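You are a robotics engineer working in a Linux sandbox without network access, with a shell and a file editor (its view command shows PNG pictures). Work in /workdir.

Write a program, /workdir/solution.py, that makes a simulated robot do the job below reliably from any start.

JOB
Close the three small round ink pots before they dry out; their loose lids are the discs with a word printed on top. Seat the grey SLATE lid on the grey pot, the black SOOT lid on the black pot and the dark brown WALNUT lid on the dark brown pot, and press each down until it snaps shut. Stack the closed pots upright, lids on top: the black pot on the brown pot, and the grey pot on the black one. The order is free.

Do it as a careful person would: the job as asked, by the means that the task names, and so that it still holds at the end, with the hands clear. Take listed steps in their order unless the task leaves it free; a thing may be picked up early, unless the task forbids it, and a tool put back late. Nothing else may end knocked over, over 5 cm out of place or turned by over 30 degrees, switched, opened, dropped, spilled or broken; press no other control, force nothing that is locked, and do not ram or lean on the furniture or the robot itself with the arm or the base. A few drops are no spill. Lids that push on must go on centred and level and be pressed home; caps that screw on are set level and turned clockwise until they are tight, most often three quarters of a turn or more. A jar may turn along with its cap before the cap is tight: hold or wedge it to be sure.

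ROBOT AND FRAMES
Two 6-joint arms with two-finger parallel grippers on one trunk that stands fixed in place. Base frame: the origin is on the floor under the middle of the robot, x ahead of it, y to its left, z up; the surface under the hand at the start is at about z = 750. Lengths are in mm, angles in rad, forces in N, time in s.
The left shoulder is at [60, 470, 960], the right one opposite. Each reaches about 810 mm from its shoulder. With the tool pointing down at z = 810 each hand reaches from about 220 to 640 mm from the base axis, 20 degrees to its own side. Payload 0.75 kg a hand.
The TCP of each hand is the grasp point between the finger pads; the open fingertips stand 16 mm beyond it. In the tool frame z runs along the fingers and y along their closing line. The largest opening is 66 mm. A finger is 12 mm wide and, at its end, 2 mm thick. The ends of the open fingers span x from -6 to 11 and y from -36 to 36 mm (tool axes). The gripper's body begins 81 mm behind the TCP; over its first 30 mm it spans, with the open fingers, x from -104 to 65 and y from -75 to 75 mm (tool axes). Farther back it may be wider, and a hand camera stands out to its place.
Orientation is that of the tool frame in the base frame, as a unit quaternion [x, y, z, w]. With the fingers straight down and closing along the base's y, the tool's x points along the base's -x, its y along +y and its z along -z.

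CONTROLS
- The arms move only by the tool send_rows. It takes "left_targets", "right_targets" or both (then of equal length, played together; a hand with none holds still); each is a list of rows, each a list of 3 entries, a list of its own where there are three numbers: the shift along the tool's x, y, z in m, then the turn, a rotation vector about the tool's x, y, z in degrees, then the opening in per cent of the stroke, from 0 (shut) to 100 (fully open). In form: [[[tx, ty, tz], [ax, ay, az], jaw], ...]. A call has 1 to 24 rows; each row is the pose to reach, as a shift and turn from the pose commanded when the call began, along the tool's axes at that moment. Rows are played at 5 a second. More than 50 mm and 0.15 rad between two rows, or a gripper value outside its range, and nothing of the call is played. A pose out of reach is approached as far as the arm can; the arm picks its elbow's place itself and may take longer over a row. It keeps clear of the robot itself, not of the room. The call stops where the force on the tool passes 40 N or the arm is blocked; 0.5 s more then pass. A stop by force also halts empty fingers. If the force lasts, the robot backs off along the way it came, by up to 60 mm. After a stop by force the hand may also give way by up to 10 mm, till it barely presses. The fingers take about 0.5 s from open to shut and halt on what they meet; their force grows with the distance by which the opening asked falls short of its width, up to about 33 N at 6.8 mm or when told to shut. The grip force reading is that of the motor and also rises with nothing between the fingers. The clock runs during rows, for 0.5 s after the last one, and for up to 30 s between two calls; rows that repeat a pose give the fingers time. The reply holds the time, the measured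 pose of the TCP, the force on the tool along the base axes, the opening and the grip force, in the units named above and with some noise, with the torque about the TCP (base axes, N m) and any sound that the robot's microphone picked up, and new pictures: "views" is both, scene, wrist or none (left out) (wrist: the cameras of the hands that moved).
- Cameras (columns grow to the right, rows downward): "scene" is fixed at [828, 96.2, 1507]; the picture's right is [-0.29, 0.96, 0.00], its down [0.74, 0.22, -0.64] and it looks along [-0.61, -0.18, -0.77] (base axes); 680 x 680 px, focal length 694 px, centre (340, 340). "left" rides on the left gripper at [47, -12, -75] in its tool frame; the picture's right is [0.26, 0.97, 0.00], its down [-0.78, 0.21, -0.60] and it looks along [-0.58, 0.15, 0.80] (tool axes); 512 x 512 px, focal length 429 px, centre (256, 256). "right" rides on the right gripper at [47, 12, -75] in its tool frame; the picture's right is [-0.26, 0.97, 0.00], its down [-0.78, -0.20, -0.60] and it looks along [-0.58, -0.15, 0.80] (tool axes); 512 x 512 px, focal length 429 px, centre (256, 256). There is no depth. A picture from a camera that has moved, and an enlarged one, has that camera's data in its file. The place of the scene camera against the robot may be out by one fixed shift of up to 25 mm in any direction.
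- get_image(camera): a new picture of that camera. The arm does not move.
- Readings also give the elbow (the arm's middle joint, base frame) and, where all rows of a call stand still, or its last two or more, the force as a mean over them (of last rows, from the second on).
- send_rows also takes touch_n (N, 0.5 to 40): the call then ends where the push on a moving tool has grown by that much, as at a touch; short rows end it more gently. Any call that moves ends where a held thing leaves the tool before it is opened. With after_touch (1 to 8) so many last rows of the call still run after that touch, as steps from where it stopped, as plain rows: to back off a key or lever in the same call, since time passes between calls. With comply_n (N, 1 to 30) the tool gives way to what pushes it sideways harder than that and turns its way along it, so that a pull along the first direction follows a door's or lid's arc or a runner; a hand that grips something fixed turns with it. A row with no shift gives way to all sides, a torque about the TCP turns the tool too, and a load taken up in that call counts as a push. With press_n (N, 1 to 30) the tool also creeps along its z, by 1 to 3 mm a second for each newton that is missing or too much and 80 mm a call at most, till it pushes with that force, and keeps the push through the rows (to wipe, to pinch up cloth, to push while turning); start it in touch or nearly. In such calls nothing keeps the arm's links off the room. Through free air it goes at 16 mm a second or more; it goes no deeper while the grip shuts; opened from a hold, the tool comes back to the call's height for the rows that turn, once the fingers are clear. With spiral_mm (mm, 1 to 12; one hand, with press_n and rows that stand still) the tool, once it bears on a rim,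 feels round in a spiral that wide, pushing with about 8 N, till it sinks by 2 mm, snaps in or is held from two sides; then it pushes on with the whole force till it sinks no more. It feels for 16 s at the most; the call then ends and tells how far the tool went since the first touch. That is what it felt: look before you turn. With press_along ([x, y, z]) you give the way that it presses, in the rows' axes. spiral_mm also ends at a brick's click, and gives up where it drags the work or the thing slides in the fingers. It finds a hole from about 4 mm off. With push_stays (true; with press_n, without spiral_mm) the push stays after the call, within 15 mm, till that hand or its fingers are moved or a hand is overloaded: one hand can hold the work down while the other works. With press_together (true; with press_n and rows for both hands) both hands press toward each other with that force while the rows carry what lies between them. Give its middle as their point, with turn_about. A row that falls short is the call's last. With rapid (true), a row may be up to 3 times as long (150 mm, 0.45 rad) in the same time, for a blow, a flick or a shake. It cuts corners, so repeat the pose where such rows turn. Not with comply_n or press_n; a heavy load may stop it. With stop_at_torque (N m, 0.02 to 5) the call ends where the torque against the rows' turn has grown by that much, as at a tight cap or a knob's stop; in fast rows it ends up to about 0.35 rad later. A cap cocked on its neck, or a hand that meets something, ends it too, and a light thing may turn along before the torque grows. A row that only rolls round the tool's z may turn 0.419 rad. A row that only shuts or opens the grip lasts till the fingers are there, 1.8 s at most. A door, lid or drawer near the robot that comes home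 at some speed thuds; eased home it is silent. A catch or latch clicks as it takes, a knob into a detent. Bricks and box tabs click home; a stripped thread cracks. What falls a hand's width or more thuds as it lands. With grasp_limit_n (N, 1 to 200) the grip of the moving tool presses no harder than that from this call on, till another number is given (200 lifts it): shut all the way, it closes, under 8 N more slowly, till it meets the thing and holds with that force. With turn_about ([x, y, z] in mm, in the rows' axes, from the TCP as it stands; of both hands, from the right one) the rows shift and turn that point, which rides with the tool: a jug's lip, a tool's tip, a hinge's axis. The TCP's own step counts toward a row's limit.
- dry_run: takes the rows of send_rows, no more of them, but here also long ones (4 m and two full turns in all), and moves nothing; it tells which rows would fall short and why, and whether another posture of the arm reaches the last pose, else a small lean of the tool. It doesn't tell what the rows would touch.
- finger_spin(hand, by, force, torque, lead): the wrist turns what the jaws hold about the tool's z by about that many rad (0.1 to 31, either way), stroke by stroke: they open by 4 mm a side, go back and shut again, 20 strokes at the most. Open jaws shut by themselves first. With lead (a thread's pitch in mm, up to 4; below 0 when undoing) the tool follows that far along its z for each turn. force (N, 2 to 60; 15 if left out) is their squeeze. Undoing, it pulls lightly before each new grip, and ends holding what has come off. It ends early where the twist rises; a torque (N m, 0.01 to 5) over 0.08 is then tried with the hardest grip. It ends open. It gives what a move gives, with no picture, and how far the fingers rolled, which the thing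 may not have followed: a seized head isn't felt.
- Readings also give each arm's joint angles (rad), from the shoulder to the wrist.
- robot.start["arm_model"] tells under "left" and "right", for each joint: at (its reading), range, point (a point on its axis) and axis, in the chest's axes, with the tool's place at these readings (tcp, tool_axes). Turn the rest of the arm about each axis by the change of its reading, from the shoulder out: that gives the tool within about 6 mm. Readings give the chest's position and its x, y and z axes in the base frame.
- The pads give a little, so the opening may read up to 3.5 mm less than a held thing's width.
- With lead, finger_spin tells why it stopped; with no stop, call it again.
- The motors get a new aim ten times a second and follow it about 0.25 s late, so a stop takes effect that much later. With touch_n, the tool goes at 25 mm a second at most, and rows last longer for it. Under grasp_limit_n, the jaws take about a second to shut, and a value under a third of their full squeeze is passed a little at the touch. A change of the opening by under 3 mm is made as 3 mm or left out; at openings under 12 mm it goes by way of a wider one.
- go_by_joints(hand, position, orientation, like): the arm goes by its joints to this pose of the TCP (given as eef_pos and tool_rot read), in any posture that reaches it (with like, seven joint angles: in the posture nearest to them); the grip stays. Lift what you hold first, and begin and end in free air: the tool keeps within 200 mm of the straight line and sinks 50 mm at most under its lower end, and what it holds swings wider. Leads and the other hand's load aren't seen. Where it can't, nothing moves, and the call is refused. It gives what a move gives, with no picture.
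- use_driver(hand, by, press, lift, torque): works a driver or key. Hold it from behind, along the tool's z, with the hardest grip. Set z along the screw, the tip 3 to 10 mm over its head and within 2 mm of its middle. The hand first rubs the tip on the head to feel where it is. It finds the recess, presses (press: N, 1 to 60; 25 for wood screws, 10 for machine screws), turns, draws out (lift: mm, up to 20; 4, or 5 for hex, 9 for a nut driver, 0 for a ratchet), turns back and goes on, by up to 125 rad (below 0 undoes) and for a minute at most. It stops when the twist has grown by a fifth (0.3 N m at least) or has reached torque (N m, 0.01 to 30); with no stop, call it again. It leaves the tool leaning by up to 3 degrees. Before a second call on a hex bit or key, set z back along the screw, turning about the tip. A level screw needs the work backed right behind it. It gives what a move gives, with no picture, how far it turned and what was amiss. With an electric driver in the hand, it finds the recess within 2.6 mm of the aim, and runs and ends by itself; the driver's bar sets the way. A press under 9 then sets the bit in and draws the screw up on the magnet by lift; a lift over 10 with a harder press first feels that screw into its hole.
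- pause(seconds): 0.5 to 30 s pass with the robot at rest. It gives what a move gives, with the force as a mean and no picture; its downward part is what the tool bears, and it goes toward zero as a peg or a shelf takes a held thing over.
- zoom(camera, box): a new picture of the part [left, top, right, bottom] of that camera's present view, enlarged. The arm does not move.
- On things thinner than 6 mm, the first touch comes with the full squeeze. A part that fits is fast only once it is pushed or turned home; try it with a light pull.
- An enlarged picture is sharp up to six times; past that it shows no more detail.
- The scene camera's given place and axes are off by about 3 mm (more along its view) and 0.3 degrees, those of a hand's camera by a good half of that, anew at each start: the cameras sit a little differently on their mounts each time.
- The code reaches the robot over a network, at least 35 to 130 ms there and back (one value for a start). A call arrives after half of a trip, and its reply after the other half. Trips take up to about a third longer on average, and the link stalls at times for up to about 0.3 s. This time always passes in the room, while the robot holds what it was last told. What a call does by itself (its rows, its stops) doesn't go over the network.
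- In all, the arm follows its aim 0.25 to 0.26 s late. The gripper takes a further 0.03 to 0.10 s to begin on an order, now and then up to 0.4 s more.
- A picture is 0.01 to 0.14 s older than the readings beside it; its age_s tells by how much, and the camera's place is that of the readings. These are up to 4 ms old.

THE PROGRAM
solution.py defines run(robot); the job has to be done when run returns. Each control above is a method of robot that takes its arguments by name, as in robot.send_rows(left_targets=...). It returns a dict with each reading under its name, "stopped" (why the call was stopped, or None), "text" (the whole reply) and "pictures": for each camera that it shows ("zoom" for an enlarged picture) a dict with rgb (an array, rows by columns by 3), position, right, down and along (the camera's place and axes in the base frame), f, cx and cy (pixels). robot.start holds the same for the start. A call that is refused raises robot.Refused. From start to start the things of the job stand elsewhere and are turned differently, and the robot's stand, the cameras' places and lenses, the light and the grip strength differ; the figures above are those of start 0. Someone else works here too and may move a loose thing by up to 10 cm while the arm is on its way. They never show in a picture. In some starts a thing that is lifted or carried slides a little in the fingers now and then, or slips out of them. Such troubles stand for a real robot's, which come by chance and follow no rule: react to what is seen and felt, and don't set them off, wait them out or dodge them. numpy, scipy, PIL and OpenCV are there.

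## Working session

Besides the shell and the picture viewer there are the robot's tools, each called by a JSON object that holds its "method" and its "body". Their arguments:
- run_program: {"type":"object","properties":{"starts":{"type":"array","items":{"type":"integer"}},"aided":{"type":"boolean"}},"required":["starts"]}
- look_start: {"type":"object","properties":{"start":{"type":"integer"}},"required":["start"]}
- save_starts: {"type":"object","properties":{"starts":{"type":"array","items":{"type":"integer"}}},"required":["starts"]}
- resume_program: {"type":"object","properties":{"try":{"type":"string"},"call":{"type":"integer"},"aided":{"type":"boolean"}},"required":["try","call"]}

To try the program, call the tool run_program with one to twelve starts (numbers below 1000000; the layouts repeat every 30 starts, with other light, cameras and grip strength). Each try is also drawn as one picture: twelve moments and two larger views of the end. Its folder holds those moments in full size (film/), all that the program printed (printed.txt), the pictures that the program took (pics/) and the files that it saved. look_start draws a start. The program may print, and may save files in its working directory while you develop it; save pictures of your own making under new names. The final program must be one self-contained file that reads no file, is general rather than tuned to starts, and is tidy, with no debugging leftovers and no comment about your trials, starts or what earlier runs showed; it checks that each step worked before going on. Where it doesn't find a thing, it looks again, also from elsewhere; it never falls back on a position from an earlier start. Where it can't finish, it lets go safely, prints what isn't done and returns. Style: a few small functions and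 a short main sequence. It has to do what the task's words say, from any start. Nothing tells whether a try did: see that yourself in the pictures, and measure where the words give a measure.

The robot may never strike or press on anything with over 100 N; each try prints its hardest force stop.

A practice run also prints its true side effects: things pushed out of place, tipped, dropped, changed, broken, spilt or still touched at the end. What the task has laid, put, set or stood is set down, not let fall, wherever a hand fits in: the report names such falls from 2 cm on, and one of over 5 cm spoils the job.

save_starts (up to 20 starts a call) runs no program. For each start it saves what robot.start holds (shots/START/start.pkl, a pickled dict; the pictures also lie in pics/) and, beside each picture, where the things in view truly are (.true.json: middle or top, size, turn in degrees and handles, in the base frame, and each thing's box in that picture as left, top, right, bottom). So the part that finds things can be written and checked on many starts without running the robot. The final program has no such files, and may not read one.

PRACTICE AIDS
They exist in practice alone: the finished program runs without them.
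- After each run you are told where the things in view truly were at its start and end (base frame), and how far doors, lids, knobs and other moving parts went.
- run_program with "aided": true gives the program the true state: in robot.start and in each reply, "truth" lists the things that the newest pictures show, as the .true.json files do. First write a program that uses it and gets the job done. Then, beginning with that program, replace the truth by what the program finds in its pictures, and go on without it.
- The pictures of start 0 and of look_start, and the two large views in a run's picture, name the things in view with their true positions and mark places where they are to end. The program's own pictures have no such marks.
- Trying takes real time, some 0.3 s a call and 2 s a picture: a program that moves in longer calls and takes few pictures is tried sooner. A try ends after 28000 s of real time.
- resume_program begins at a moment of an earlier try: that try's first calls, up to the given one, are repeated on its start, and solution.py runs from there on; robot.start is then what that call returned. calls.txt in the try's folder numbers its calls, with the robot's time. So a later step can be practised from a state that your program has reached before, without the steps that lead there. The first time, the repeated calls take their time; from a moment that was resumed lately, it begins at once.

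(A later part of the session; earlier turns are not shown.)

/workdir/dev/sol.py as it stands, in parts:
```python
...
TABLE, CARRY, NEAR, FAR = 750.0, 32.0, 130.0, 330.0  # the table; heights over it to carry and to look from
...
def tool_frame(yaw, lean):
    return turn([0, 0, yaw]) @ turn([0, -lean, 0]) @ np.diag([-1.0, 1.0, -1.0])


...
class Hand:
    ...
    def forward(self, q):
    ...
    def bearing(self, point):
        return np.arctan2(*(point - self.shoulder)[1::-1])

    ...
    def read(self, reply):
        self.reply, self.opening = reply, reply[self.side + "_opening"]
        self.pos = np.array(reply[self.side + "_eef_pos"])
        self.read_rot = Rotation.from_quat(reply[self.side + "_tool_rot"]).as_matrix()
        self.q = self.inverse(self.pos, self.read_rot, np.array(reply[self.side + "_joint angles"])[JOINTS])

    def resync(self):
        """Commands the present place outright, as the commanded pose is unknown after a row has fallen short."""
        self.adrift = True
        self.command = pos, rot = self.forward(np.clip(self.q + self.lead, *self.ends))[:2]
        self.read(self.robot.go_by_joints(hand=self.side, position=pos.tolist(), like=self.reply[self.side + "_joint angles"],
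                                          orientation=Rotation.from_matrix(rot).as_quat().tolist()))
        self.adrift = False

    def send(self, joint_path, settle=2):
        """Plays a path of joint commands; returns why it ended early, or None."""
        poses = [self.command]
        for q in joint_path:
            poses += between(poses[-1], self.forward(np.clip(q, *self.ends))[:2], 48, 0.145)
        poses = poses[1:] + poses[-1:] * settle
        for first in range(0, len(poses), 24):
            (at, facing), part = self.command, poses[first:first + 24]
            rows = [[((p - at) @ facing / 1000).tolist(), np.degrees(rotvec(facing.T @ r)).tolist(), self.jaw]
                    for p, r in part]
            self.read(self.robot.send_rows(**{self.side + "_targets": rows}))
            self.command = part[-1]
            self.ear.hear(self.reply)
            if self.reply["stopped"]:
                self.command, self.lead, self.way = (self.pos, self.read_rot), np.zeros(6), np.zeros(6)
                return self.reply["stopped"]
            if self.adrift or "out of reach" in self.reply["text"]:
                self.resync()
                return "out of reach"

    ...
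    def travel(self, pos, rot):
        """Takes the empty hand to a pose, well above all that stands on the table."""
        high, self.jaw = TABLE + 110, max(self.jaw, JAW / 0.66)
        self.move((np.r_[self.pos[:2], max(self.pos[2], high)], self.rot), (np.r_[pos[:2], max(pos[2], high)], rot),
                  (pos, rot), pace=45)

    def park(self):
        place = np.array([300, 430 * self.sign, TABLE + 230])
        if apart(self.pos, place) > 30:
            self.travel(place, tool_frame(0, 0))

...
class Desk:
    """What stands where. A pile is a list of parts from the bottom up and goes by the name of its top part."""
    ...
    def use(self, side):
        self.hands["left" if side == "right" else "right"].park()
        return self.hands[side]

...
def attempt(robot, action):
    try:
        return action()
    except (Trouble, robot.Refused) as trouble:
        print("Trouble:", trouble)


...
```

{"method": "run_program", "body": {"starts": [333,337], "aided": true}}

```text
start 333: the program ran to its end; ended at 195 s after 93 calls; force stops 0; side effects: none; picture: runs/058_start333/film.png
truly, at the start (base frame, mm): walnut ink pot middle [443.0, -49.0, 758.0], turned 147.0 degrees; soot ink pot middle [337.0, 14.0, 759.0], turned -66.0 degrees; slate ink pot middle [475.0, -289.0, 757.0], turned 122.0 degrees; walnut ink pot lid middle [360.0, 90.0, 753.0], turned -90.0 degrees; soot ink pot lid middle [360.0, -50.0, 753.0], turned -90.0 degrees; washi tape roll middle [410.0, -310.0, 757.0], turned -90.0 degrees; slate ink pot lid middle [360.0, -190.0, 753.0], turned -90.0 degrees; album tie middle [659.0, -257.0, 753.0]; album tie middle [678.0, -280.0, 753.0]; grid craft mat middle [709.0, -279.0, 751.0], turned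 -90.0 degrees; striped album page middle [710.0, -133.0, 782.0], turned to -0.0 degrees (shut 0.0, open 180.0); olive album page middle [707.0, -133.0, 773.0], turned to -0.0 degrees (shut 0.0, open 180.0); lace tag middle [717.0, -122.0, 785.0], turned -44.0 degrees; floral pull-out card middle [754.0, -211.0, 785.0], turned -66.0 degrees; brown album page middle [708.0, -133.0, 764.0], turned to -0.0 degrees (shut 0.0, open 180.0); paper bag album middle [706.0, -130.0, 767.0], turned -66.0 degrees
truly, at the end (base frame, mm): walnut ink pot middle [443.0, -49.0, 758.0], turned 147.0 degrees; soot ink pot middle [337.0, 14.0, 759.0], turned -66.0 degrees; slate ink pot middle [475.0, -289.0, 757.0], turned 122.0 degrees; walnut ink pot lid middle [360.0, 90.0, 753.0], turned -90.0 degrees; soot ink pot lid middle [360.0, -50.0, 753.0], turned -90.0 degrees; washi tape roll middle [410.0, -310.0, 757.0], turned -90.0 degrees; slate ink pot lid middle [360.0, -190.0, 753.0], turned -90.0 degrees; rubber stamp middle [575.0, -575.0, 764.0], turned -84.0 degrees; chipboard card middle [595.0, 245.0, 750.0], turned -87.0 degrees; rubber stamp middle [635.0, -572.0, 764.0], turned -95.0 degrees
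truly, parts that move: striped album page turns from 0 (shut) to 180 (open) degrees: -0 at the start, -0 to -0 on the way, -0 at the end; olive album page turns from 0 (shut) to 180 (open) degrees: -0 at the start, -0 to -0 on the way, -0 at the end; brown album page turns from 0 (shut) to 180 (open) degrees: -0 at the start, -0 to -0 on the way, -0 at the end; red album page turns from 0 (shut) to 180 (open) degrees: 180.5 at the start, 180.5 to 180.5 on the way, 180.5 at the end; album cover turns from 0 (shut) to 180 (open) degrees: 180.5 at the start, 180.5 to 180.5 on the way, 180.5 at the end
1.8  0.1] {'soot lid': [362.0, -61.0], 'soot pot': [339.0, 2.0], 'walnut lid': [364.0, 78.0], 'walnut pot': [446.0, -61.0], 'slate pot': [479.0, -305.0], 'slate lid': [363.0, -202.0]}
left (400, -150) hand [ 248.5   19.4 1096.4] q [ 1.2  0.4  0.9 -0.1  1.7  0.1] {'soot lid': [360.0, -63.0], 'soot pot': [338.0, 1.0], 'walnut pot': [444.0, -64.0], 'slate lid': [359.0, -204.0], 'slate pot': [475.0, -308.0]}
left (520, -120) hand [ 320.3   51.3 1097.6] q [ 1.1  0.4  1.  -0.1  1.6  0.1] {'soot lid': [360.0, -62.0], 'walnut pot': [443.0, -62.0], 'slate pot': [472.0, -306.0]}
left (300, -100) hand [ 193.8   28.9 1095.7] q [ 1.3  0.4  0.9 -0.1  1.8  0.1] {'walnut lid': [362.0, 79.0], 'soot pot': [339.0, 3.0], 'soot lid': [361.0, -61.0], 'slate pot': [479.0, -303.0], 'slate lid': [361.0, -201.0]}
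left (580, -60) hand [ 369.8   78.9 1098.4] q [ 0.9  0.4  0.9 -0.1  1.7  0.1] {'walnut pot': [444.0, -61.0], 'slate lid': [358.0, -201.0]}
right (443, 49) hand [ 298.   -61.1 1094.1] q [ 1.1  0.4  0.8 -0.   1.8  0.1] {'soot lid': [369.0, -57.0], 'soot pot': [344.0, 7.0], 'walnut lid': [365.0, 82.0], 'walnut pot': [452.0, -55.0]}
right (400, 150) hand [ 243.2  -27.8 1094.1] q [ 1.2  0.4  0.9 -0.   1.7  0.1] {'walnut lid': [369.0, 84.0], 'soot pot': [348.0, 8.0], 'walnut pot': [456.0, -54.0], 'soot lid': [372.0, -57.0]}
right (520, 120) hand [ 309.6  -49.9 1096.7] q [ 1.   0.4  0.9 -0.   1.6  0.1] {'walnut lid': [367.0, 85.0], 'walnut pot': [453.0, -53.0]}
right (300, 100) hand [ 189.4  -33.6 1091.5] q [1.3 0.4 0.9 0.  1.9 0.1] {'soot lid': [372.0, -56.0], 'walnut lid': [370.0, 84.0], 'soot pot': [349.0, 7.0], 'walnut pot': [456.0, -55.0]}
right (580, 60) hand [ 361.3  -80.6 1097. ] q [ 0.9  0.4  0.9 -0.   1.7  0.1] {'walnut pot': [451.0, -54.0], 'walnut lid': [364.0, 84.0]}
--- toward the body on purpose
Trouble: out of reach
at [-81.9  38.  985.8] adrift False
Trouble: it found no way there; nothing moved
park [-82.1  37.9 984.8] adrift True play [[  3. -22.  -8.  -6.  -1.   1.]
 [ -0.  14.   2.   4.   2.   2.]]
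Trouble: out of reach
park [300.4 428.  969.7] adrift False play [[  3. -22.  -8.  -6.  -1.   1.]
 [ -0.  14.   2.   4.   2.   2.]]
park [300.4 428.  969.7] adrift False play [[  3. -22.  -8.  -6.  -1.   1.]
 [ -0.  14.   2.   4.   2.   2.]]
park [300.4 428.  969.7] adrift False play [[  3. -22.  -8.  -6.  -1.   1.]
 [ -0.  14.   2.   4.   2.   2.]]
err [ -1.3   3.2 -12.1] [1.1 1.  0.5]
err [ 0.5 -0.1  3.4] [-0.1 -0.  -0.1]
err [ -1.5   2.5 -10.2] [ 1.3  0.7 -0. ]

start 337: the program ran to its end; ended at 179 s after 89 calls; force stops 0; side effects: none; picture: runs/058_start337/film.png
truly, at the start (base frame, mm): walnut ink pot middle [558.0, 136.0, 758.0], turned 92.0 degrees; soot ink pot middle [483.0, 27.0, 759.0], turned 15.0 degrees; slate ink pot middle [433.0, -122.0, 757.0], turned -145.0 degrees; walnut ink pot lid middle [410.0, 90.0, 753.0], turned -90.0 degrees; soot ink pot lid middle [410.0, -50.0, 753.0], turned -90.0 degrees; slate ink pot lid middle [410.0, -190.0, 753.0], turned -90.0 degrees; washi tape roll middle [460.0, -310.0, 757.0], turned -90.0 degrees; chipboard card middle [645.0, 245.0, 750.0], turned -87.0 degrees; album tie middle [693.0, 131.0, 752.0]; chipboard tag middle [635.0, 380.0, 750.0], turned -2.0 degrees; journal card middle [685.0, 29.0, 766.0], turned 114.0 degrees; album tie middle [712.0, 123.0, 752.0]; red album page middle [694.0, 13.0, 766.0], turned to 180.5 degrees (shut 0.0, open 180.0); album cover middle [692.0, 13.0, 756.0], turned to 180.5 degrees (shut 0.0, open 180.0); chipboard card middle [740.0, 250.0, 750.0], turned -94.0 degrees
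truly, at the end (base frame, mm): walnut ink pot middle [558.0, 136.0, 758.0], turned 92.0 degrees; soot ink pot middle [483.0, 27.0, 759.0], turned 15.0 degrees; slate ink pot middle [433.0, -122.0, 757.0], turned -145.0 degrees; walnut ink pot lid middle [410.0, 90.0, 753.0], turned -90.0 degrees; soot ink pot lid middle [410.0, -50.0, 753.0], turned -90.0 degrees; washi tape roll middle [460.0, -310.0, 757.0], turned -90.0 degrees; slate ink pot lid middle [410.0, -190.0, 753.0], turned -90.0 degrees; rubber stamp middle [625.0, -575.0, 764.0], turned -84.0 degrees
truly, parts that move: red album page turns from 0 (shut) to 180 (open) degrees: 180.5 at the start, 180.5 to 180.5 on the way, 180.5 at the end; album cover turns from 0 (shut) to 180 (open) degrees: 180.5 at the start, 180.5 to 180.5 on the way, 180.5 at the end; striped album page turns from 0 (shut) to 180 (open) degrees: -0 at the start, -0 to -0 on the way, -0 at the end; olive album page turns from 0 (shut) to 180 (open) degrees: -0 at the start, -0 to -0 on the way, -0 at the end
soot pot': [482.0, 14.0], 'slate pot': [423.0, -133.0], 'walnut pot': [564.0, 119.0]}
left (400, -150) hand [ 260.1   23.7 1098. ] q [1.1 0.4 0.9 0.  1.7 0.1] {'soot lid': [406.0, -62.0], 'slate lid': [399.0, -202.0], 'slate pot': [427.0, -136.0], 'soot pot': [486.0, 12.0], 'walnut lid': [415.0, 80.0]}
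left (520, -120) hand [ 333.8   49.8 1097.1] q [1.  0.4 0.9 0.  1.6 0.1] {'soot lid': [406.0, -58.0], 'slate pot': [426.0, -132.0], 'soot pot': [483.0, 15.0], 'slate lid': [398.0, -199.0], 'walnut pot': [564.0, 121.0]}
left (300, -100) hand [ 201.4   26.  1096.9] q [1.2 0.4 0.9 0.  1.8 0.1] {'soot lid': [405.0, -66.0], 'walnut lid': [414.0, 75.0], 'slate lid': [397.0, -205.0], 'slate pot': [426.0, -139.0]}
left (580, -60) hand [ 382.1   82.1 1097.9] q [0.9 0.4 0.9 0.  1.6 0.1] {'walnut pot': [563.0, 125.0], 'slate pot': [424.0, -128.0], 'soot pot': [481.0, 20.0], 'soot lid': [403.0, -51.0]}
right (443, 49) hand [ 301.4  -68.7 1098. ] q [ 1.   0.4  0.9 -0.   1.8  0.1] {'soot lid': [412.0, -44.0], 'walnut lid': [415.0, 96.0], 'soot pot': [488.0, 32.0], 'slate pot': [434.0, -118.0], 'walnut pot': [567.0, 139.0]}
right (400, 150) hand [ 256.2  -18.  1097.5] q [ 1.2  0.4  0.9 -0.   1.7  0.1] {'soot lid': [410.0, -44.0], 'walnut lid': [413.0, 96.0], 'soot pot': [486.0, 31.0], 'walnut pot': [563.0, 139.0]}
right (520, 120) hand [ 330.3  -41.9 1092.3] q [ 1.   0.4  0.9 -0.   1.6  0.1] {'walnut lid': [414.0, 98.0], 'soot pot': [487.0, 34.0], 'walnut pot': [564.0, 143.0]}
right (300, 100) hand [ 203.3  -26.3 1094.9] q [ 1.3  0.4  0.9 -0.   1.8  0.1] {'soot lid': [411.0, -44.0], 'walnut lid': [415.0, 96.0]}
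right (580, 60) hand [ 372.8  -80.1 1096.5] q [ 0.9  0.4  0.9 -0.   1.6  0.1] {'walnut lid': [414.0, 98.0], 'walnut pot': [564.0, 143.0], 'soot pot': [486.0, 34.0]}
--- toward the body on purpose
Trouble: out of reach
at [-86.4  38.3 986.9] adrift False
Trouble: it found no way there; nothing moved
park [-86.3  38.  983.1] adrift True play [[ -1. -27.  -2.  -0.  -7.  -3.]
 [ -1.   9.   8.   6.  -1.   0.]]
Trouble: out of reach
park [297.7 427.4 969.3] adrift False play [[ -1. -27.  -2.  -0.  -7.  -3.]
 [ -1.   9.   8.   6.  -1.   0.]]
park [297.7 427.4 969.3] adrift False play [[ -1. -27.  -2.  -0.  -7.  -3.]
 [ -1.   9.   8.   6.  -1.   0.]]
park [297.7 427.4 969.3] adrift False play [[ -1. -27.  -2.  -0.  -7.  -3.]
 [ -1.   9.   8.   6.  -1.   0.]]
err [ -2.9   3.3 -12.3] [0.6 1.  0.4]
err [-0.8  0.8  5. ] [-0.2 -0.3  0. ]
err [ -3.6   2.3 -10.8] [ 0.8  0.8 -0. ]
```

```bash
cd /workdir && cp dev/sol.py solution.py
```

```text
(no output)
```

```bash
cd /workdir && cat > solution.py <<'E'
import sys
sys.path.insert(0,'/workdir/dev')
import numpy as np, sol
np.set_printoptions(precision=1,suppress=True,linewidth=200)
def run(robot):
    d=sol.Desk(robot)
    h=d.use('left')
    def tour(label):
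        out=[]
        for goal in 2*([400,200,900.],[450,50,860.],[350,100,880.]):
            R=sol.tool_frame(h.bearing(np.array(goal)),0)
            sol.attempt(robot,lambda:h.travel(np.array(goal),R))
            out.append(h.pos-goal)
        h.park(); print(label,*out,'park',h.pos)
    h.park(); tour('base'); tour('base')
    for _ in range(2):
        p=h.pos; h.resync(); print('resync: command',h.command[0],'before',p,'after',h.pos,[l for l in h.reply['text'].split('\n') if not l.startswith(('left_','right_','chest'))])
        h.send([],settle=3); print('held',h.pos)
        tour('resynced')
    sol.attempt(robot,lambda:h.travel(np.array([-545,71,1096.]),sol.tool_frame(-0.26,0.78)))
    for _ in range(3):
        sol.attempt(robot,h.park)
    tour('after the body')
E
```

```text
(no output)
```

{"method": "run_program", "body": {"starts": [333], "aided": true}}

```text
start 333: the program ran to its end; ended at 104 s after 44 calls; force stops 0; side effects: none; picture: runs/059_start333/film.png
truly, at the start (base frame, mm): walnut ink pot middle [443.0, -49.0, 758.0], turned 147.0 degrees; soot ink pot middle [337.0, 14.0, 759.0], turned -66.0 degrees; slate ink pot middle [475.0, -289.0, 757.0], turned 122.0 degrees; walnut ink pot lid middle [360.0, 90.0, 753.0], turned -90.0 degrees; soot ink pot lid middle [360.0, -50.0, 753.0], turned -90.0 degrees; washi tape roll middle [410.0, -310.0, 757.0], turned -90.0 degrees; slate ink pot lid middle [360.0, -190.0, 753.0], turned -90.0 degrees; album tie middle [659.0, -257.0, 753.0]; album tie middle [678.0, -280.0, 753.0]; grid craft mat middle [709.0, -279.0, 751.0], turned -90.0 degrees; striped album page middle [710.0, -133.0, 782.0], turned to -0.0 degrees (shut 0.0, open 180.0); olive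 album page middle [707.0, -133.0, 773.0], turned to -0.0 degrees (shut 0.0, open 180.0); lace tag middle [717.0, -122.0, 785.0], turned -44.0 degrees; floral pull-out card middle [754.0, -211.0, 785.0], turned -66.0 degrees; brown album page middle [708.0, -133.0, 764.0], turned to -0.0 degrees (shut 0.0, open 180.0); paper bag album middle [706.0, -130.0, 767.0], turned -66.0 degrees
truly, at the end (base frame, mm): walnut ink pot middle [443.0, -49.0, 758.0], turned 147.0 degrees; soot ink pot middle [337.0, 14.0, 759.0], turned -66.0 degrees; slate ink pot middle [475.0, -289.0, 757.0], turned 122.0 degrees; walnut ink pot lid middle [360.0, 90.0, 753.0], turned -90.0 degrees; soot ink pot lid middle [360.0, -50.0, 753.0], turned -90.0 degrees; washi tape roll middle [410.0, -310.0, 757.0], turned -90.0 degrees; slate ink pot lid middle [360.0, -190.0, 753.0], turned -90.0 degrees; chipboard tag middle [585.0, 380.0, 750.0], turned -2.0 degrees; rubber stamp middle [575.0, -575.0, 764.0], turned -84.0 degrees; chipboard card middle [595.0, 245.0, 750.0], turned -87.0 degrees; rubber stamp middle [635.0, -572.0, 764.0], turned -95.0 degrees
truly, parts that move: striped album page turns from 0 (shut) to 180 (open) degrees: -0 at the start, -0 to -0 on the way, -0 at the end; olive album page turns from 0 (shut) to 180 (open) degrees: -0 at the start, -0 to -0 on the way, -0 at the end; brown album page turns from 0 (shut) to 180 (open) degrees: -0 at the start, -0 to -0 on the way, -0 at the end; red album page turns from 0 (shut) to 180 (open) degrees: 180.5 at the start, 180.5 to 180.5 on the way, 180.5 at the end; album cover turns from 0 (shut) to 180 (open) degrees: 180.5 at the start, 180.5 to 180.5 on the way, 180.5 at the end
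base [-1.7  1.  -0.5] [-0.6 -0.2  2.6] [ 1.  -0.5  1.7] [-2.   0.3  0.2] [ 0.7 -0.8  2.6] [-0.1  0.1  0.9] park [300.7 428.1 980. ]
base [ 1.3  1.4 -0.8] [-0.4 -1.3  2.1] [ 1.4 -1.4  0.4] [-2.9  0.2 -0.8] [ 1.6 -2.3  0.6] [ 1.5 -0.6  1. ] park [298.6 428.  978.1]
resync: command [297.6 430.4 983.9] before [298.6 428.  978.1] after [297.1 430.8 978.1] ['clock: 39.8']
held [297.  430.8 978.2]
resynced [ -1.2   5.3 -11.6] [ 0.  -0.1  2.5] [ -1.2   3.2 -10.5] [-0.5  0.8  1.8] [-0.8 -0.9 -4.1] [ 1.3  1.7 -4.1] park [296.6 429.2 980.3]
resync: command [295.4 430.4 988.4] before [296.6 429.2 980.3] after [295.7 430.2 982.9] ['clock: 58.4']
held [295.6 430.3 982.9]
resynced [ 0.   1.5 -5.2] [-0.1 -0.1  4. ] [-0.4 -0.3 -3.7] [-1.2 -0.5  0.9] [-0.2 -0.2 -0.6] [-0.3  0.3 -0.7] park [299.7 430.  982.4]
after the body [-0.5  0.8  2.5] [ 0.3 -1.6  4.9] [-0.1  0.8 -2.7] [ 1.2 -0.3 -0.3] [ 0.   0.1 -0.4] [-1.8  0.9 -0.3] park [301.8 428.7 982.7]
```

```bash
cd /workdir && cp dev/sol.py solution.py; cat runs/059_start333/printed.txt
```

```text
base [-1.7  1.  -0.5] [-0.6 -0.2  2.6] [ 1.  -0.5  1.7] [-2.   0.3  0.2] [ 0.7 -0.8  2.6] [-0.1  0.1  0.9] park [300.7 428.1 980. ]
base [ 1.3  1.4 -0.8] [-0.4 -1.3  2.1] [ 1.4 -1.4  0.4] [-2.9  0.2 -0.8] [ 1.6 -2.3  0.6] [ 1.5 -0.6  1. ] park [298.6 428.  978.1]
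resync: command [297.6 430.4 983.9] before [298.6 428.  978.1] after [297.1 430.8 978.1] ['clock: 39.8']
held [297.  430.8 978.2]
resynced [ -1.2   5.3 -11.6] [ 0.  -0.1  2.5] [ -1.2   3.2 -10.5] [-0.5  0.8  1.8] [-0.8 -0.9 -4.1] [ 1.3  1.7 -4.1] park [296.6 429.2 980.3]
resync: command [295.4 430.4 988.4] before [296.6 429.2 980.3] after [295.7 430.2 982.9] ['clock: 58.4']
held [295.6 430.3 982.9]
resynced [ 0.   1.5 -5.2] [-0.1 -0.1  4. ] [-0.4 -0.3 -3.7] [-1.2 -0.5  0.9] [-0.2 -0.2 -0.6] [-0.3  0.3 -0.7] park [299.7 430.  982.4]
after the body [-0.5  0.8  2.5] [ 0.3 -1.6  4.9] [-0.1  0.8 -2.7] [ 1.2 -0.3 -0.3] [ 0.   0.1 -0.4] [-1.8  0.9 -0.3] park [301.8 428.7 982.7]
```

```bash
cd /workdir && python - <<'E'
s=open('dev/sol.py').read()
a=s.index('    def resync(self):'); b=s.index('    def send(self, joint_path')
s=s[:a]+'''    def take_as_commanded(self):
        self.command, self.lead, self.way = (self.pos, self.read_rot), np.zeros(6), np.zeros(6)

    def resync(self):
        """Commands the present pose outright, as the commanded one is unknown after a row has fallen short."""
        self.adrift = True
        self.take_as_commanded()
        self.read(self.robot.go_by_joints(hand=self.side, position=self.pos.tolist(),
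                                          orientation=Rotation.from_matrix(self.read_rot).as_quat().tolist(),
                                          like=self.reply[self.side + "_joint angles"]))
        self.take_as_commanded()
        self.adrift = False

'''+s[b:]
old='''                self.command, self.lead, self.way = (self.pos, self.read_rot), np.zeros(6), np.zeros(6)
                return self.reply["stopped"]'''
assert s.count(old)==1
s=s.replace(old,'''                self.take_as_commanded()
                return self.reply["stopped"]''')
open('dev/sol.py','w').write(s)
E
diff dev/sol_v45.py dev/sol.py; cp runs/059_start333/solution.py solution.py; head -5 solution.py
```

```text
331c331
<         self.jaw, self.load = 100.0, None
---
>         self.jaw, self.load, self.adrift = 100.0, None, False
381a382,384
>     def take_as_commanded(self):
>         self.command, self.lead, self.way = (self.pos, self.read_rot), np.zeros(6), np.zeros(6)
> 
383,386c386,393
<         """Commands the present place outright, as the commanded pose is unknown after a row has fallen short."""
<         self.command = pos, rot = self.forward(np.clip(self.q + self.lead, *self.ends))[:2]
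<         self.read(self.robot.go_by_joints(hand=self.side, position=pos.tolist(), like=self.reply[self.side + "_joint angles"],
<                                           orientation=Rotation.from_matrix(rot).as_quat().tolist()))
---
>         """Commands the present pose outright, as the commanded one is unknown after a row has fallen short."""
>         self.adrift = True
>         self.take_as_commanded()
>         self.read(self.robot.go_by_joints(hand=self.side, position=self.pos.tolist(),
>                                           orientation=Rotation.from_matrix(self.read_rot).as_quat().tolist(),
>                                           like=self.reply[self.side + "_joint angles"]))
>         self.take_as_commanded()
>         self.adrift = False
402c409
<                 self.command, self.lead, self.way = (self.pos, self.read_rot), np.zeros(6), np.zeros(6)
---
>                 self.take_as_commanded()
404c411
<             if "out of reach" in self.reply["text"]:
---
>             if self.adrift or "out of reach" in self.reply["text"]:
499,501c506,509
<         """Goes to where the point shows midway between the fingertips."""
<         for lean in np.arange(0, 0.8, 0.02):
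<             rot = tool_frame(self.bearing(point) if height == NEAR else -0.26 * self.sign, lean)
---
>         """Goes to where the point shows between the fingertips; from afar, square to the table if the arm reaches."""
>         leans = np.arange(0, 0.8, 0.02)
>         square = [tool_frame(-0.26 * self.sign, lean) for lean in leans if height == FAR and lean < 0.25]
>         for rot in square + [tool_frame(self.bearing(point), lean) for lean in leans]:
import sys
sys.path.insert(0,'/workdir/dev')
import numpy as np, sol
np.set_printoptions(precision=1,suppress=True,linewidth=200)
def run(robot):
```

{"method": "run_program", "body": {"starts": [333,337], "aided": true}}

```text
start 333: the program ran to its end; ended at 102 s after 44 calls; force stops 0; side effects: none; picture: runs/060_start333/film.png
truly, at the start (base frame, mm): walnut ink pot middle [443.0, -49.0, 758.0], turned 147.0 degrees; soot ink pot middle [337.0, 14.0, 759.0], turned -66.0 degrees; slate ink pot middle [475.0, -289.0, 757.0], turned 122.0 degrees; walnut ink pot lid middle [360.0, 90.0, 753.0], turned -90.0 degrees; soot ink pot lid middle [360.0, -50.0, 753.0], turned -90.0 degrees; washi tape roll middle [410.0, -310.0, 757.0], turned -90.0 degrees; slate ink pot lid middle [360.0, -190.0, 753.0], turned -90.0 degrees; album tie middle [659.0, -257.0, 753.0]; album tie middle [678.0, -280.0, 753.0]; grid craft mat middle [709.0, -279.0, 751.0], turned -90.0 degrees; striped album page middle [710.0, -133.0, 782.0], turned to -0.0 degrees (shut 0.0, open 180.0); olive album page middle [707.0, -133.0, 773.0], turned to -0.0 degrees (shut 0.0, open 180.0); lace tag middle [717.0, -122.0, 785.0], turned -44.0 degrees; floral pull-out card middle [754.0, -211.0, 785.0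], turned -66.0 degrees; brown album page middle [708.0, -133.0, 764.0], turned to -0.0 degrees (shut 0.0, open 180.0); paper bag album middle [706.0, -130.0, 767.0], turned -66.0 degrees
truly, at the end (base frame, mm): walnut ink pot middle [443.0, -49.0, 758.0], turned 147.0 degrees; soot ink pot middle [337.0, 14.0, 759.0], turned -66.0 degrees; slate ink pot middle [475.0, -289.0, 757.0], turned 122.0 degrees; walnut ink pot lid middle [360.0, 90.0, 753.0], turned -90.0 degrees; soot ink pot lid middle [360.0, -50.0, 753.0], turned -90.0 degrees; washi tape roll middle [410.0, -310.0, 757.0], turned -90.0 degrees; slate ink pot lid middle [360.0, -190.0, 753.0], turned -90.0 degrees; chipboard tag middle [585.0, 380.0, 750.0], turned -2.0 degrees; rubber stamp middle [575.0, -575.0, 764.0], turned -84.0 degrees; chipboard card middle [595.0, 245.0, 750.0], turned -87.0 degrees; rubber stamp middle [635.0, -572.0, 764.0], turned -95.0 degrees
truly, parts that move: striped album page turns from 0 (shut) to 180 (open) degrees: -0 at the start, -0 to -0 on the way, -0 at the end; olive album page turns from 0 (shut) to 180 (open) degrees: -0 at the start, -0 to -0 on the way, -0 at the end; brown album page turns from 0 (shut) to 180 (open) degrees: -0 at the start, -0 to -0 on the way, -0 at the end; red album page turns from 0 (shut) to 180 (open) degrees: 180.5 at the start, 180.5 to 180.5 on the way, 180.5 at the end; album cover turns from 0 (shut) to 180 (open) degrees: 180.5 at the start, 180.5 to 180.5 on the way, 180.5 at the end
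base [-1.9  1.6 -1. ] [ 0.  -0.7  2.9] [ 0.4 -1.1  1.8] [-1.6 -0.5  0.4] [ 0.2 -0.2  2.8] [0.4 0.2 0.9] park [300.  429.4 979.3]
base [-0.4  0.4 -0.5] [ 1.2 -0.5  1.4] [ 0.5 -1.5  0.7] [-2.  -0.6 -0.8] [ 0.5 -1.   1.1] [ 1.2 -1.   0.7] park [296.3 429.  977.2]
resync: command [296.2 429.5 976.9] before [296.3 429.  977.2] after [296.2 429.5 976.9] ['clock: 39.3']
held [295.9 429.5 976.7]
resynced [ -2.5   3.4 -11.4] [2.2 0.6 3. ] [ -0.1   2.5 -10.7] [-2.1 -1.7  1.4] [-0.8  0.6 -2.8] [ 2.5  1.9 -3.8] park [297.4 428.7 980. ]
resync: command [297.2 428.8 979.8] before [297.4 428.7 980. ] after [297.2 428.8 979.8] ['clock: 57.4']
held [297.  428.8 979.5]
resynced [-1.5  3.2 -4.8] [-0.7 -1.5  2.4] [-0.9 -0.9 -4.1] [-0.8 -2.   1.2] [-1.1  0.1 -0.9] [ 0.4  0.9 -1.4] park [299.1 429.5 982.6]
after the body [-0.7  0.6  2.4] [ 0.7 -1.7  3.9] [ 0.6  0.2 -1.9] [-1.2  0.6 -0.8] [-3.2  0.6 -1.4] [-0.8  1.1 -0.2] park [299.4 429.1 982.1]

start 337: the program ran to its end; ended at 101 s after 44 calls; force stops 0; side effects: none; picture: runs/060_start337/film.png
truly, at the start (base frame, mm): walnut ink pot middle [558.0, 136.0, 758.0], turned 92.0 degrees; soot ink pot middle [483.0, 27.0, 759.0], turned 15.0 degrees; slate ink pot middle [433.0, -122.0, 757.0], turned -145.0 degrees; walnut ink pot lid middle [410.0, 90.0, 753.0], turned -90.0 degrees; soot ink pot lid middle [410.0, -50.0, 753.0], turned -90.0 degrees; slate ink pot lid middle [410.0, -190.0, 753.0], turned -90.0 degrees; washi tape roll middle [460.0, -310.0, 757.0], turned -90.0 degrees; chipboard card middle [645.0, 245.0, 750.0], turned -87.0 degrees; album tie middle [693.0, 131.0, 752.0]; chipboard tag middle [635.0, 380.0, 750.0], turned -2.0 degrees; journal card middle [685.0, 29.0, 766.0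], turned 114.0 degrees; album tie middle [712.0, 123.0, 752.0]; red album page middle [694.0, 13.0, 766.0], turned to 180.5 degrees (shut 0.0, open 180.0); album cover middle [692.0, 13.0, 756.0], turned to 180.5 degrees (shut 0.0, open 180.0); chipboard card middle [740.0, 250.0, 750.0], turned -94.0 degrees
truly, at the end (base frame, mm): walnut ink pot middle [558.0, 136.0, 758.0], turned 92.0 degrees; soot ink pot middle [483.0, 27.0, 759.0], turned 15.0 degrees; slate ink pot middle [433.0, -122.0, 757.0], turned -145.0 degrees; walnut ink pot lid middle [410.0, 90.0, 753.0], turned -90.0 degrees; soot ink pot lid middle [410.0, -50.0, 753.0], turned -90.0 degrees; washi tape roll middle [460.0, -310.0, 757.0], turned -90.0 degrees; slate ink pot lid middle [410.0, -190.0, 753.0], turned -90.0 degrees; chipboard tag middle [635.0, 380.0, 750.0], turned -2.0 degrees; torn blotted tag middle [628.0, 515.0, 750.0], turned -76.0 degrees; rubber stamp middle [625.0, -575.0, 764.0], turned -84.0 degrees
truly, parts that move: red album page turns from 0 (shut) to 180 (open) degrees: 180.5 at the start, 180.5 to 180.5 on the way, 180.5 at the end; album cover turns from 0 (shut) to 180 (open) degrees: 180.5 at the start, 180.5 to 180.5 on the way, 180.5 at the end; striped album page turns from 0 (shut) to 180 (open) degrees: -0 at the start, -0 to -0 on the way, -0 at the end; olive album page turns from 0 (shut) to 180 (open) degrees: -0 at the start, -0 to -0 on the way, -0 at the end
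base [-0.2 -0.7 -2.2] [1.5 2.4 4.4] [-1.8 -1.5  1.1] [-0.5  0.6  2.2] [ 3.7 -0.6  3.4] [-0.8 -1.4  1.5] park [295.2 429.7 979.1]
base [ 3.   3.  -2.4] [-1.3 -3.   3.3] [ 1.3  0.9 -2.9] [-2.2 -1.6 -0.1] [-0.1  1.1  1. ] [ 2.  -0.4 -1. ] park [295.9 427.  979.2]
resync: command [295.7 427.1 979. ] before [295.9 427.  979.2] after [295.7 427.1 979. ] ['clock: 38.8']
held [295.5 427.1 978.8]
resynced [ -4.3   2.1 -12.4] [0.  0.9 6.2] [ -3.5   2.8 -10.3] [-0.7  0.2 -1.4] [-1.9  5.2 -2. ] [-0.6  1.5 -3.6] park [298.1 431.2 983.5]
resync: command [297.9 431.2 983.3] before [298.1 431.2 983.5] after [297.9 431.2 983.3] ['clock: 56.6']
held [297.8 431.2 983.1]
resynced [ 1.8  0.3 -2.2] [-2.1 -2.6  0.2] [ 2.9 -2.  -5.2] [-4.6 -0.2 -1.4] [-0.5  0.7 -0.7] [ 2.1 -0.4 -0.4] park [298.8 431.3 979.2]
after the body [-0.5  1.4  3.5] [-0.9 -2.2  4.9] [ 0.7  1.9 -2.2] [-1.  -1.2  2.5] [-2.3  1.  -4.2] [-1.8  0.8 -0.9] park [304.  427.7 982.5]
```

```bash
cd /workdir && cp dev/sol.py solution.py
```

```text
(no output)
```

```bash
cd /workdir && cp dev/sol_v45.py dev/sol.py && python - <<'E'
s=open('dev/sol.py').read()
def rep(a,b):
    global s
    assert s.count(a)==1,a
    s=s.replace(a,b)
rep('''        """Goes to where the point shows midway between the fingertips."""
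        for lean in np.arange(0, 0.8, 0.02):
            rot = tool_frame(self.bearing(point) if height == NEAR else -0.26 * self.sign, lean)
''','''        """Goes to where the point shows between the fingertips; from afar, square to the table if the arm reaches."""
        leans = np.arange(0, 0.8, 0.02)
        square = [tool_frame(-0.26 * self.sign, lean) for lean in leans if height == FAR and lean < 0.25]
        for rot in square + [tool_frame(self.bearing(point), lean) for lean in leans]:
''')
rep('''        self.jaw, self.load = 100.0, None
''','''        self.jaw, self.load, self.adrift = 100.0, None, False
''')
rep('''        self.command = pos, rot = self.forward(np.clip(self.q + self.lead, *self.ends))[:2]
''','''        self.adrift = True
        self.command = pos, rot = self.forward(np.clip(self.q + self.lead, *self.ends))[:2]
''')
rep('''orientation=Rotation.from_matrix(rot).as_quat().tolist()))
''','''orientation=Rotation.from_matrix(rot).as_quat().tolist()))
        self.adrift = False
''')
rep('''            if "out of reach" in self.reply["text"]:
''','''            if self.adrift or "out of reach" in self.reply["text"]:
''')
open('dev/sol.py','w').write(s)
E
cp dev/sol.py dev/sol_v61.py && cp dev/sol.py solution.py && diff dev/sol_v45.py solution.py; python -m py_compile solution.py
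```

```text
331c331
<         self.jaw, self.load = 100.0, None
---
>         self.jaw, self.load, self.adrift = 100.0, None, False
383a384
>         self.adrift = True
386a388
>         self.adrift = False
404c406
<             if "out of reach" in self.reply["text"]:
---
>             if self.adrift or "out of reach" in self.reply["text"]:
499,501c501,504
<         """Goes to where the point shows midway between the fingertips."""
<         for lean in np.arange(0, 0.8, 0.02):
<             rot = tool_frame(self.bearing(point) if height == NEAR else -0.26 * self.sign, lean)
---
>         """Goes to where the point shows between the fingertips; from afar, square to the table if the arm reaches."""
>         leans = np.arange(0, 0.8, 0.02)
>         square = [tool_frame(-0.26 * self.sign, lean) for lean in leans if height == FAR and lean < 0.25]
>         for rot in square + [tool_frame(self.bearing(point), lean) for lean in leans]:
```

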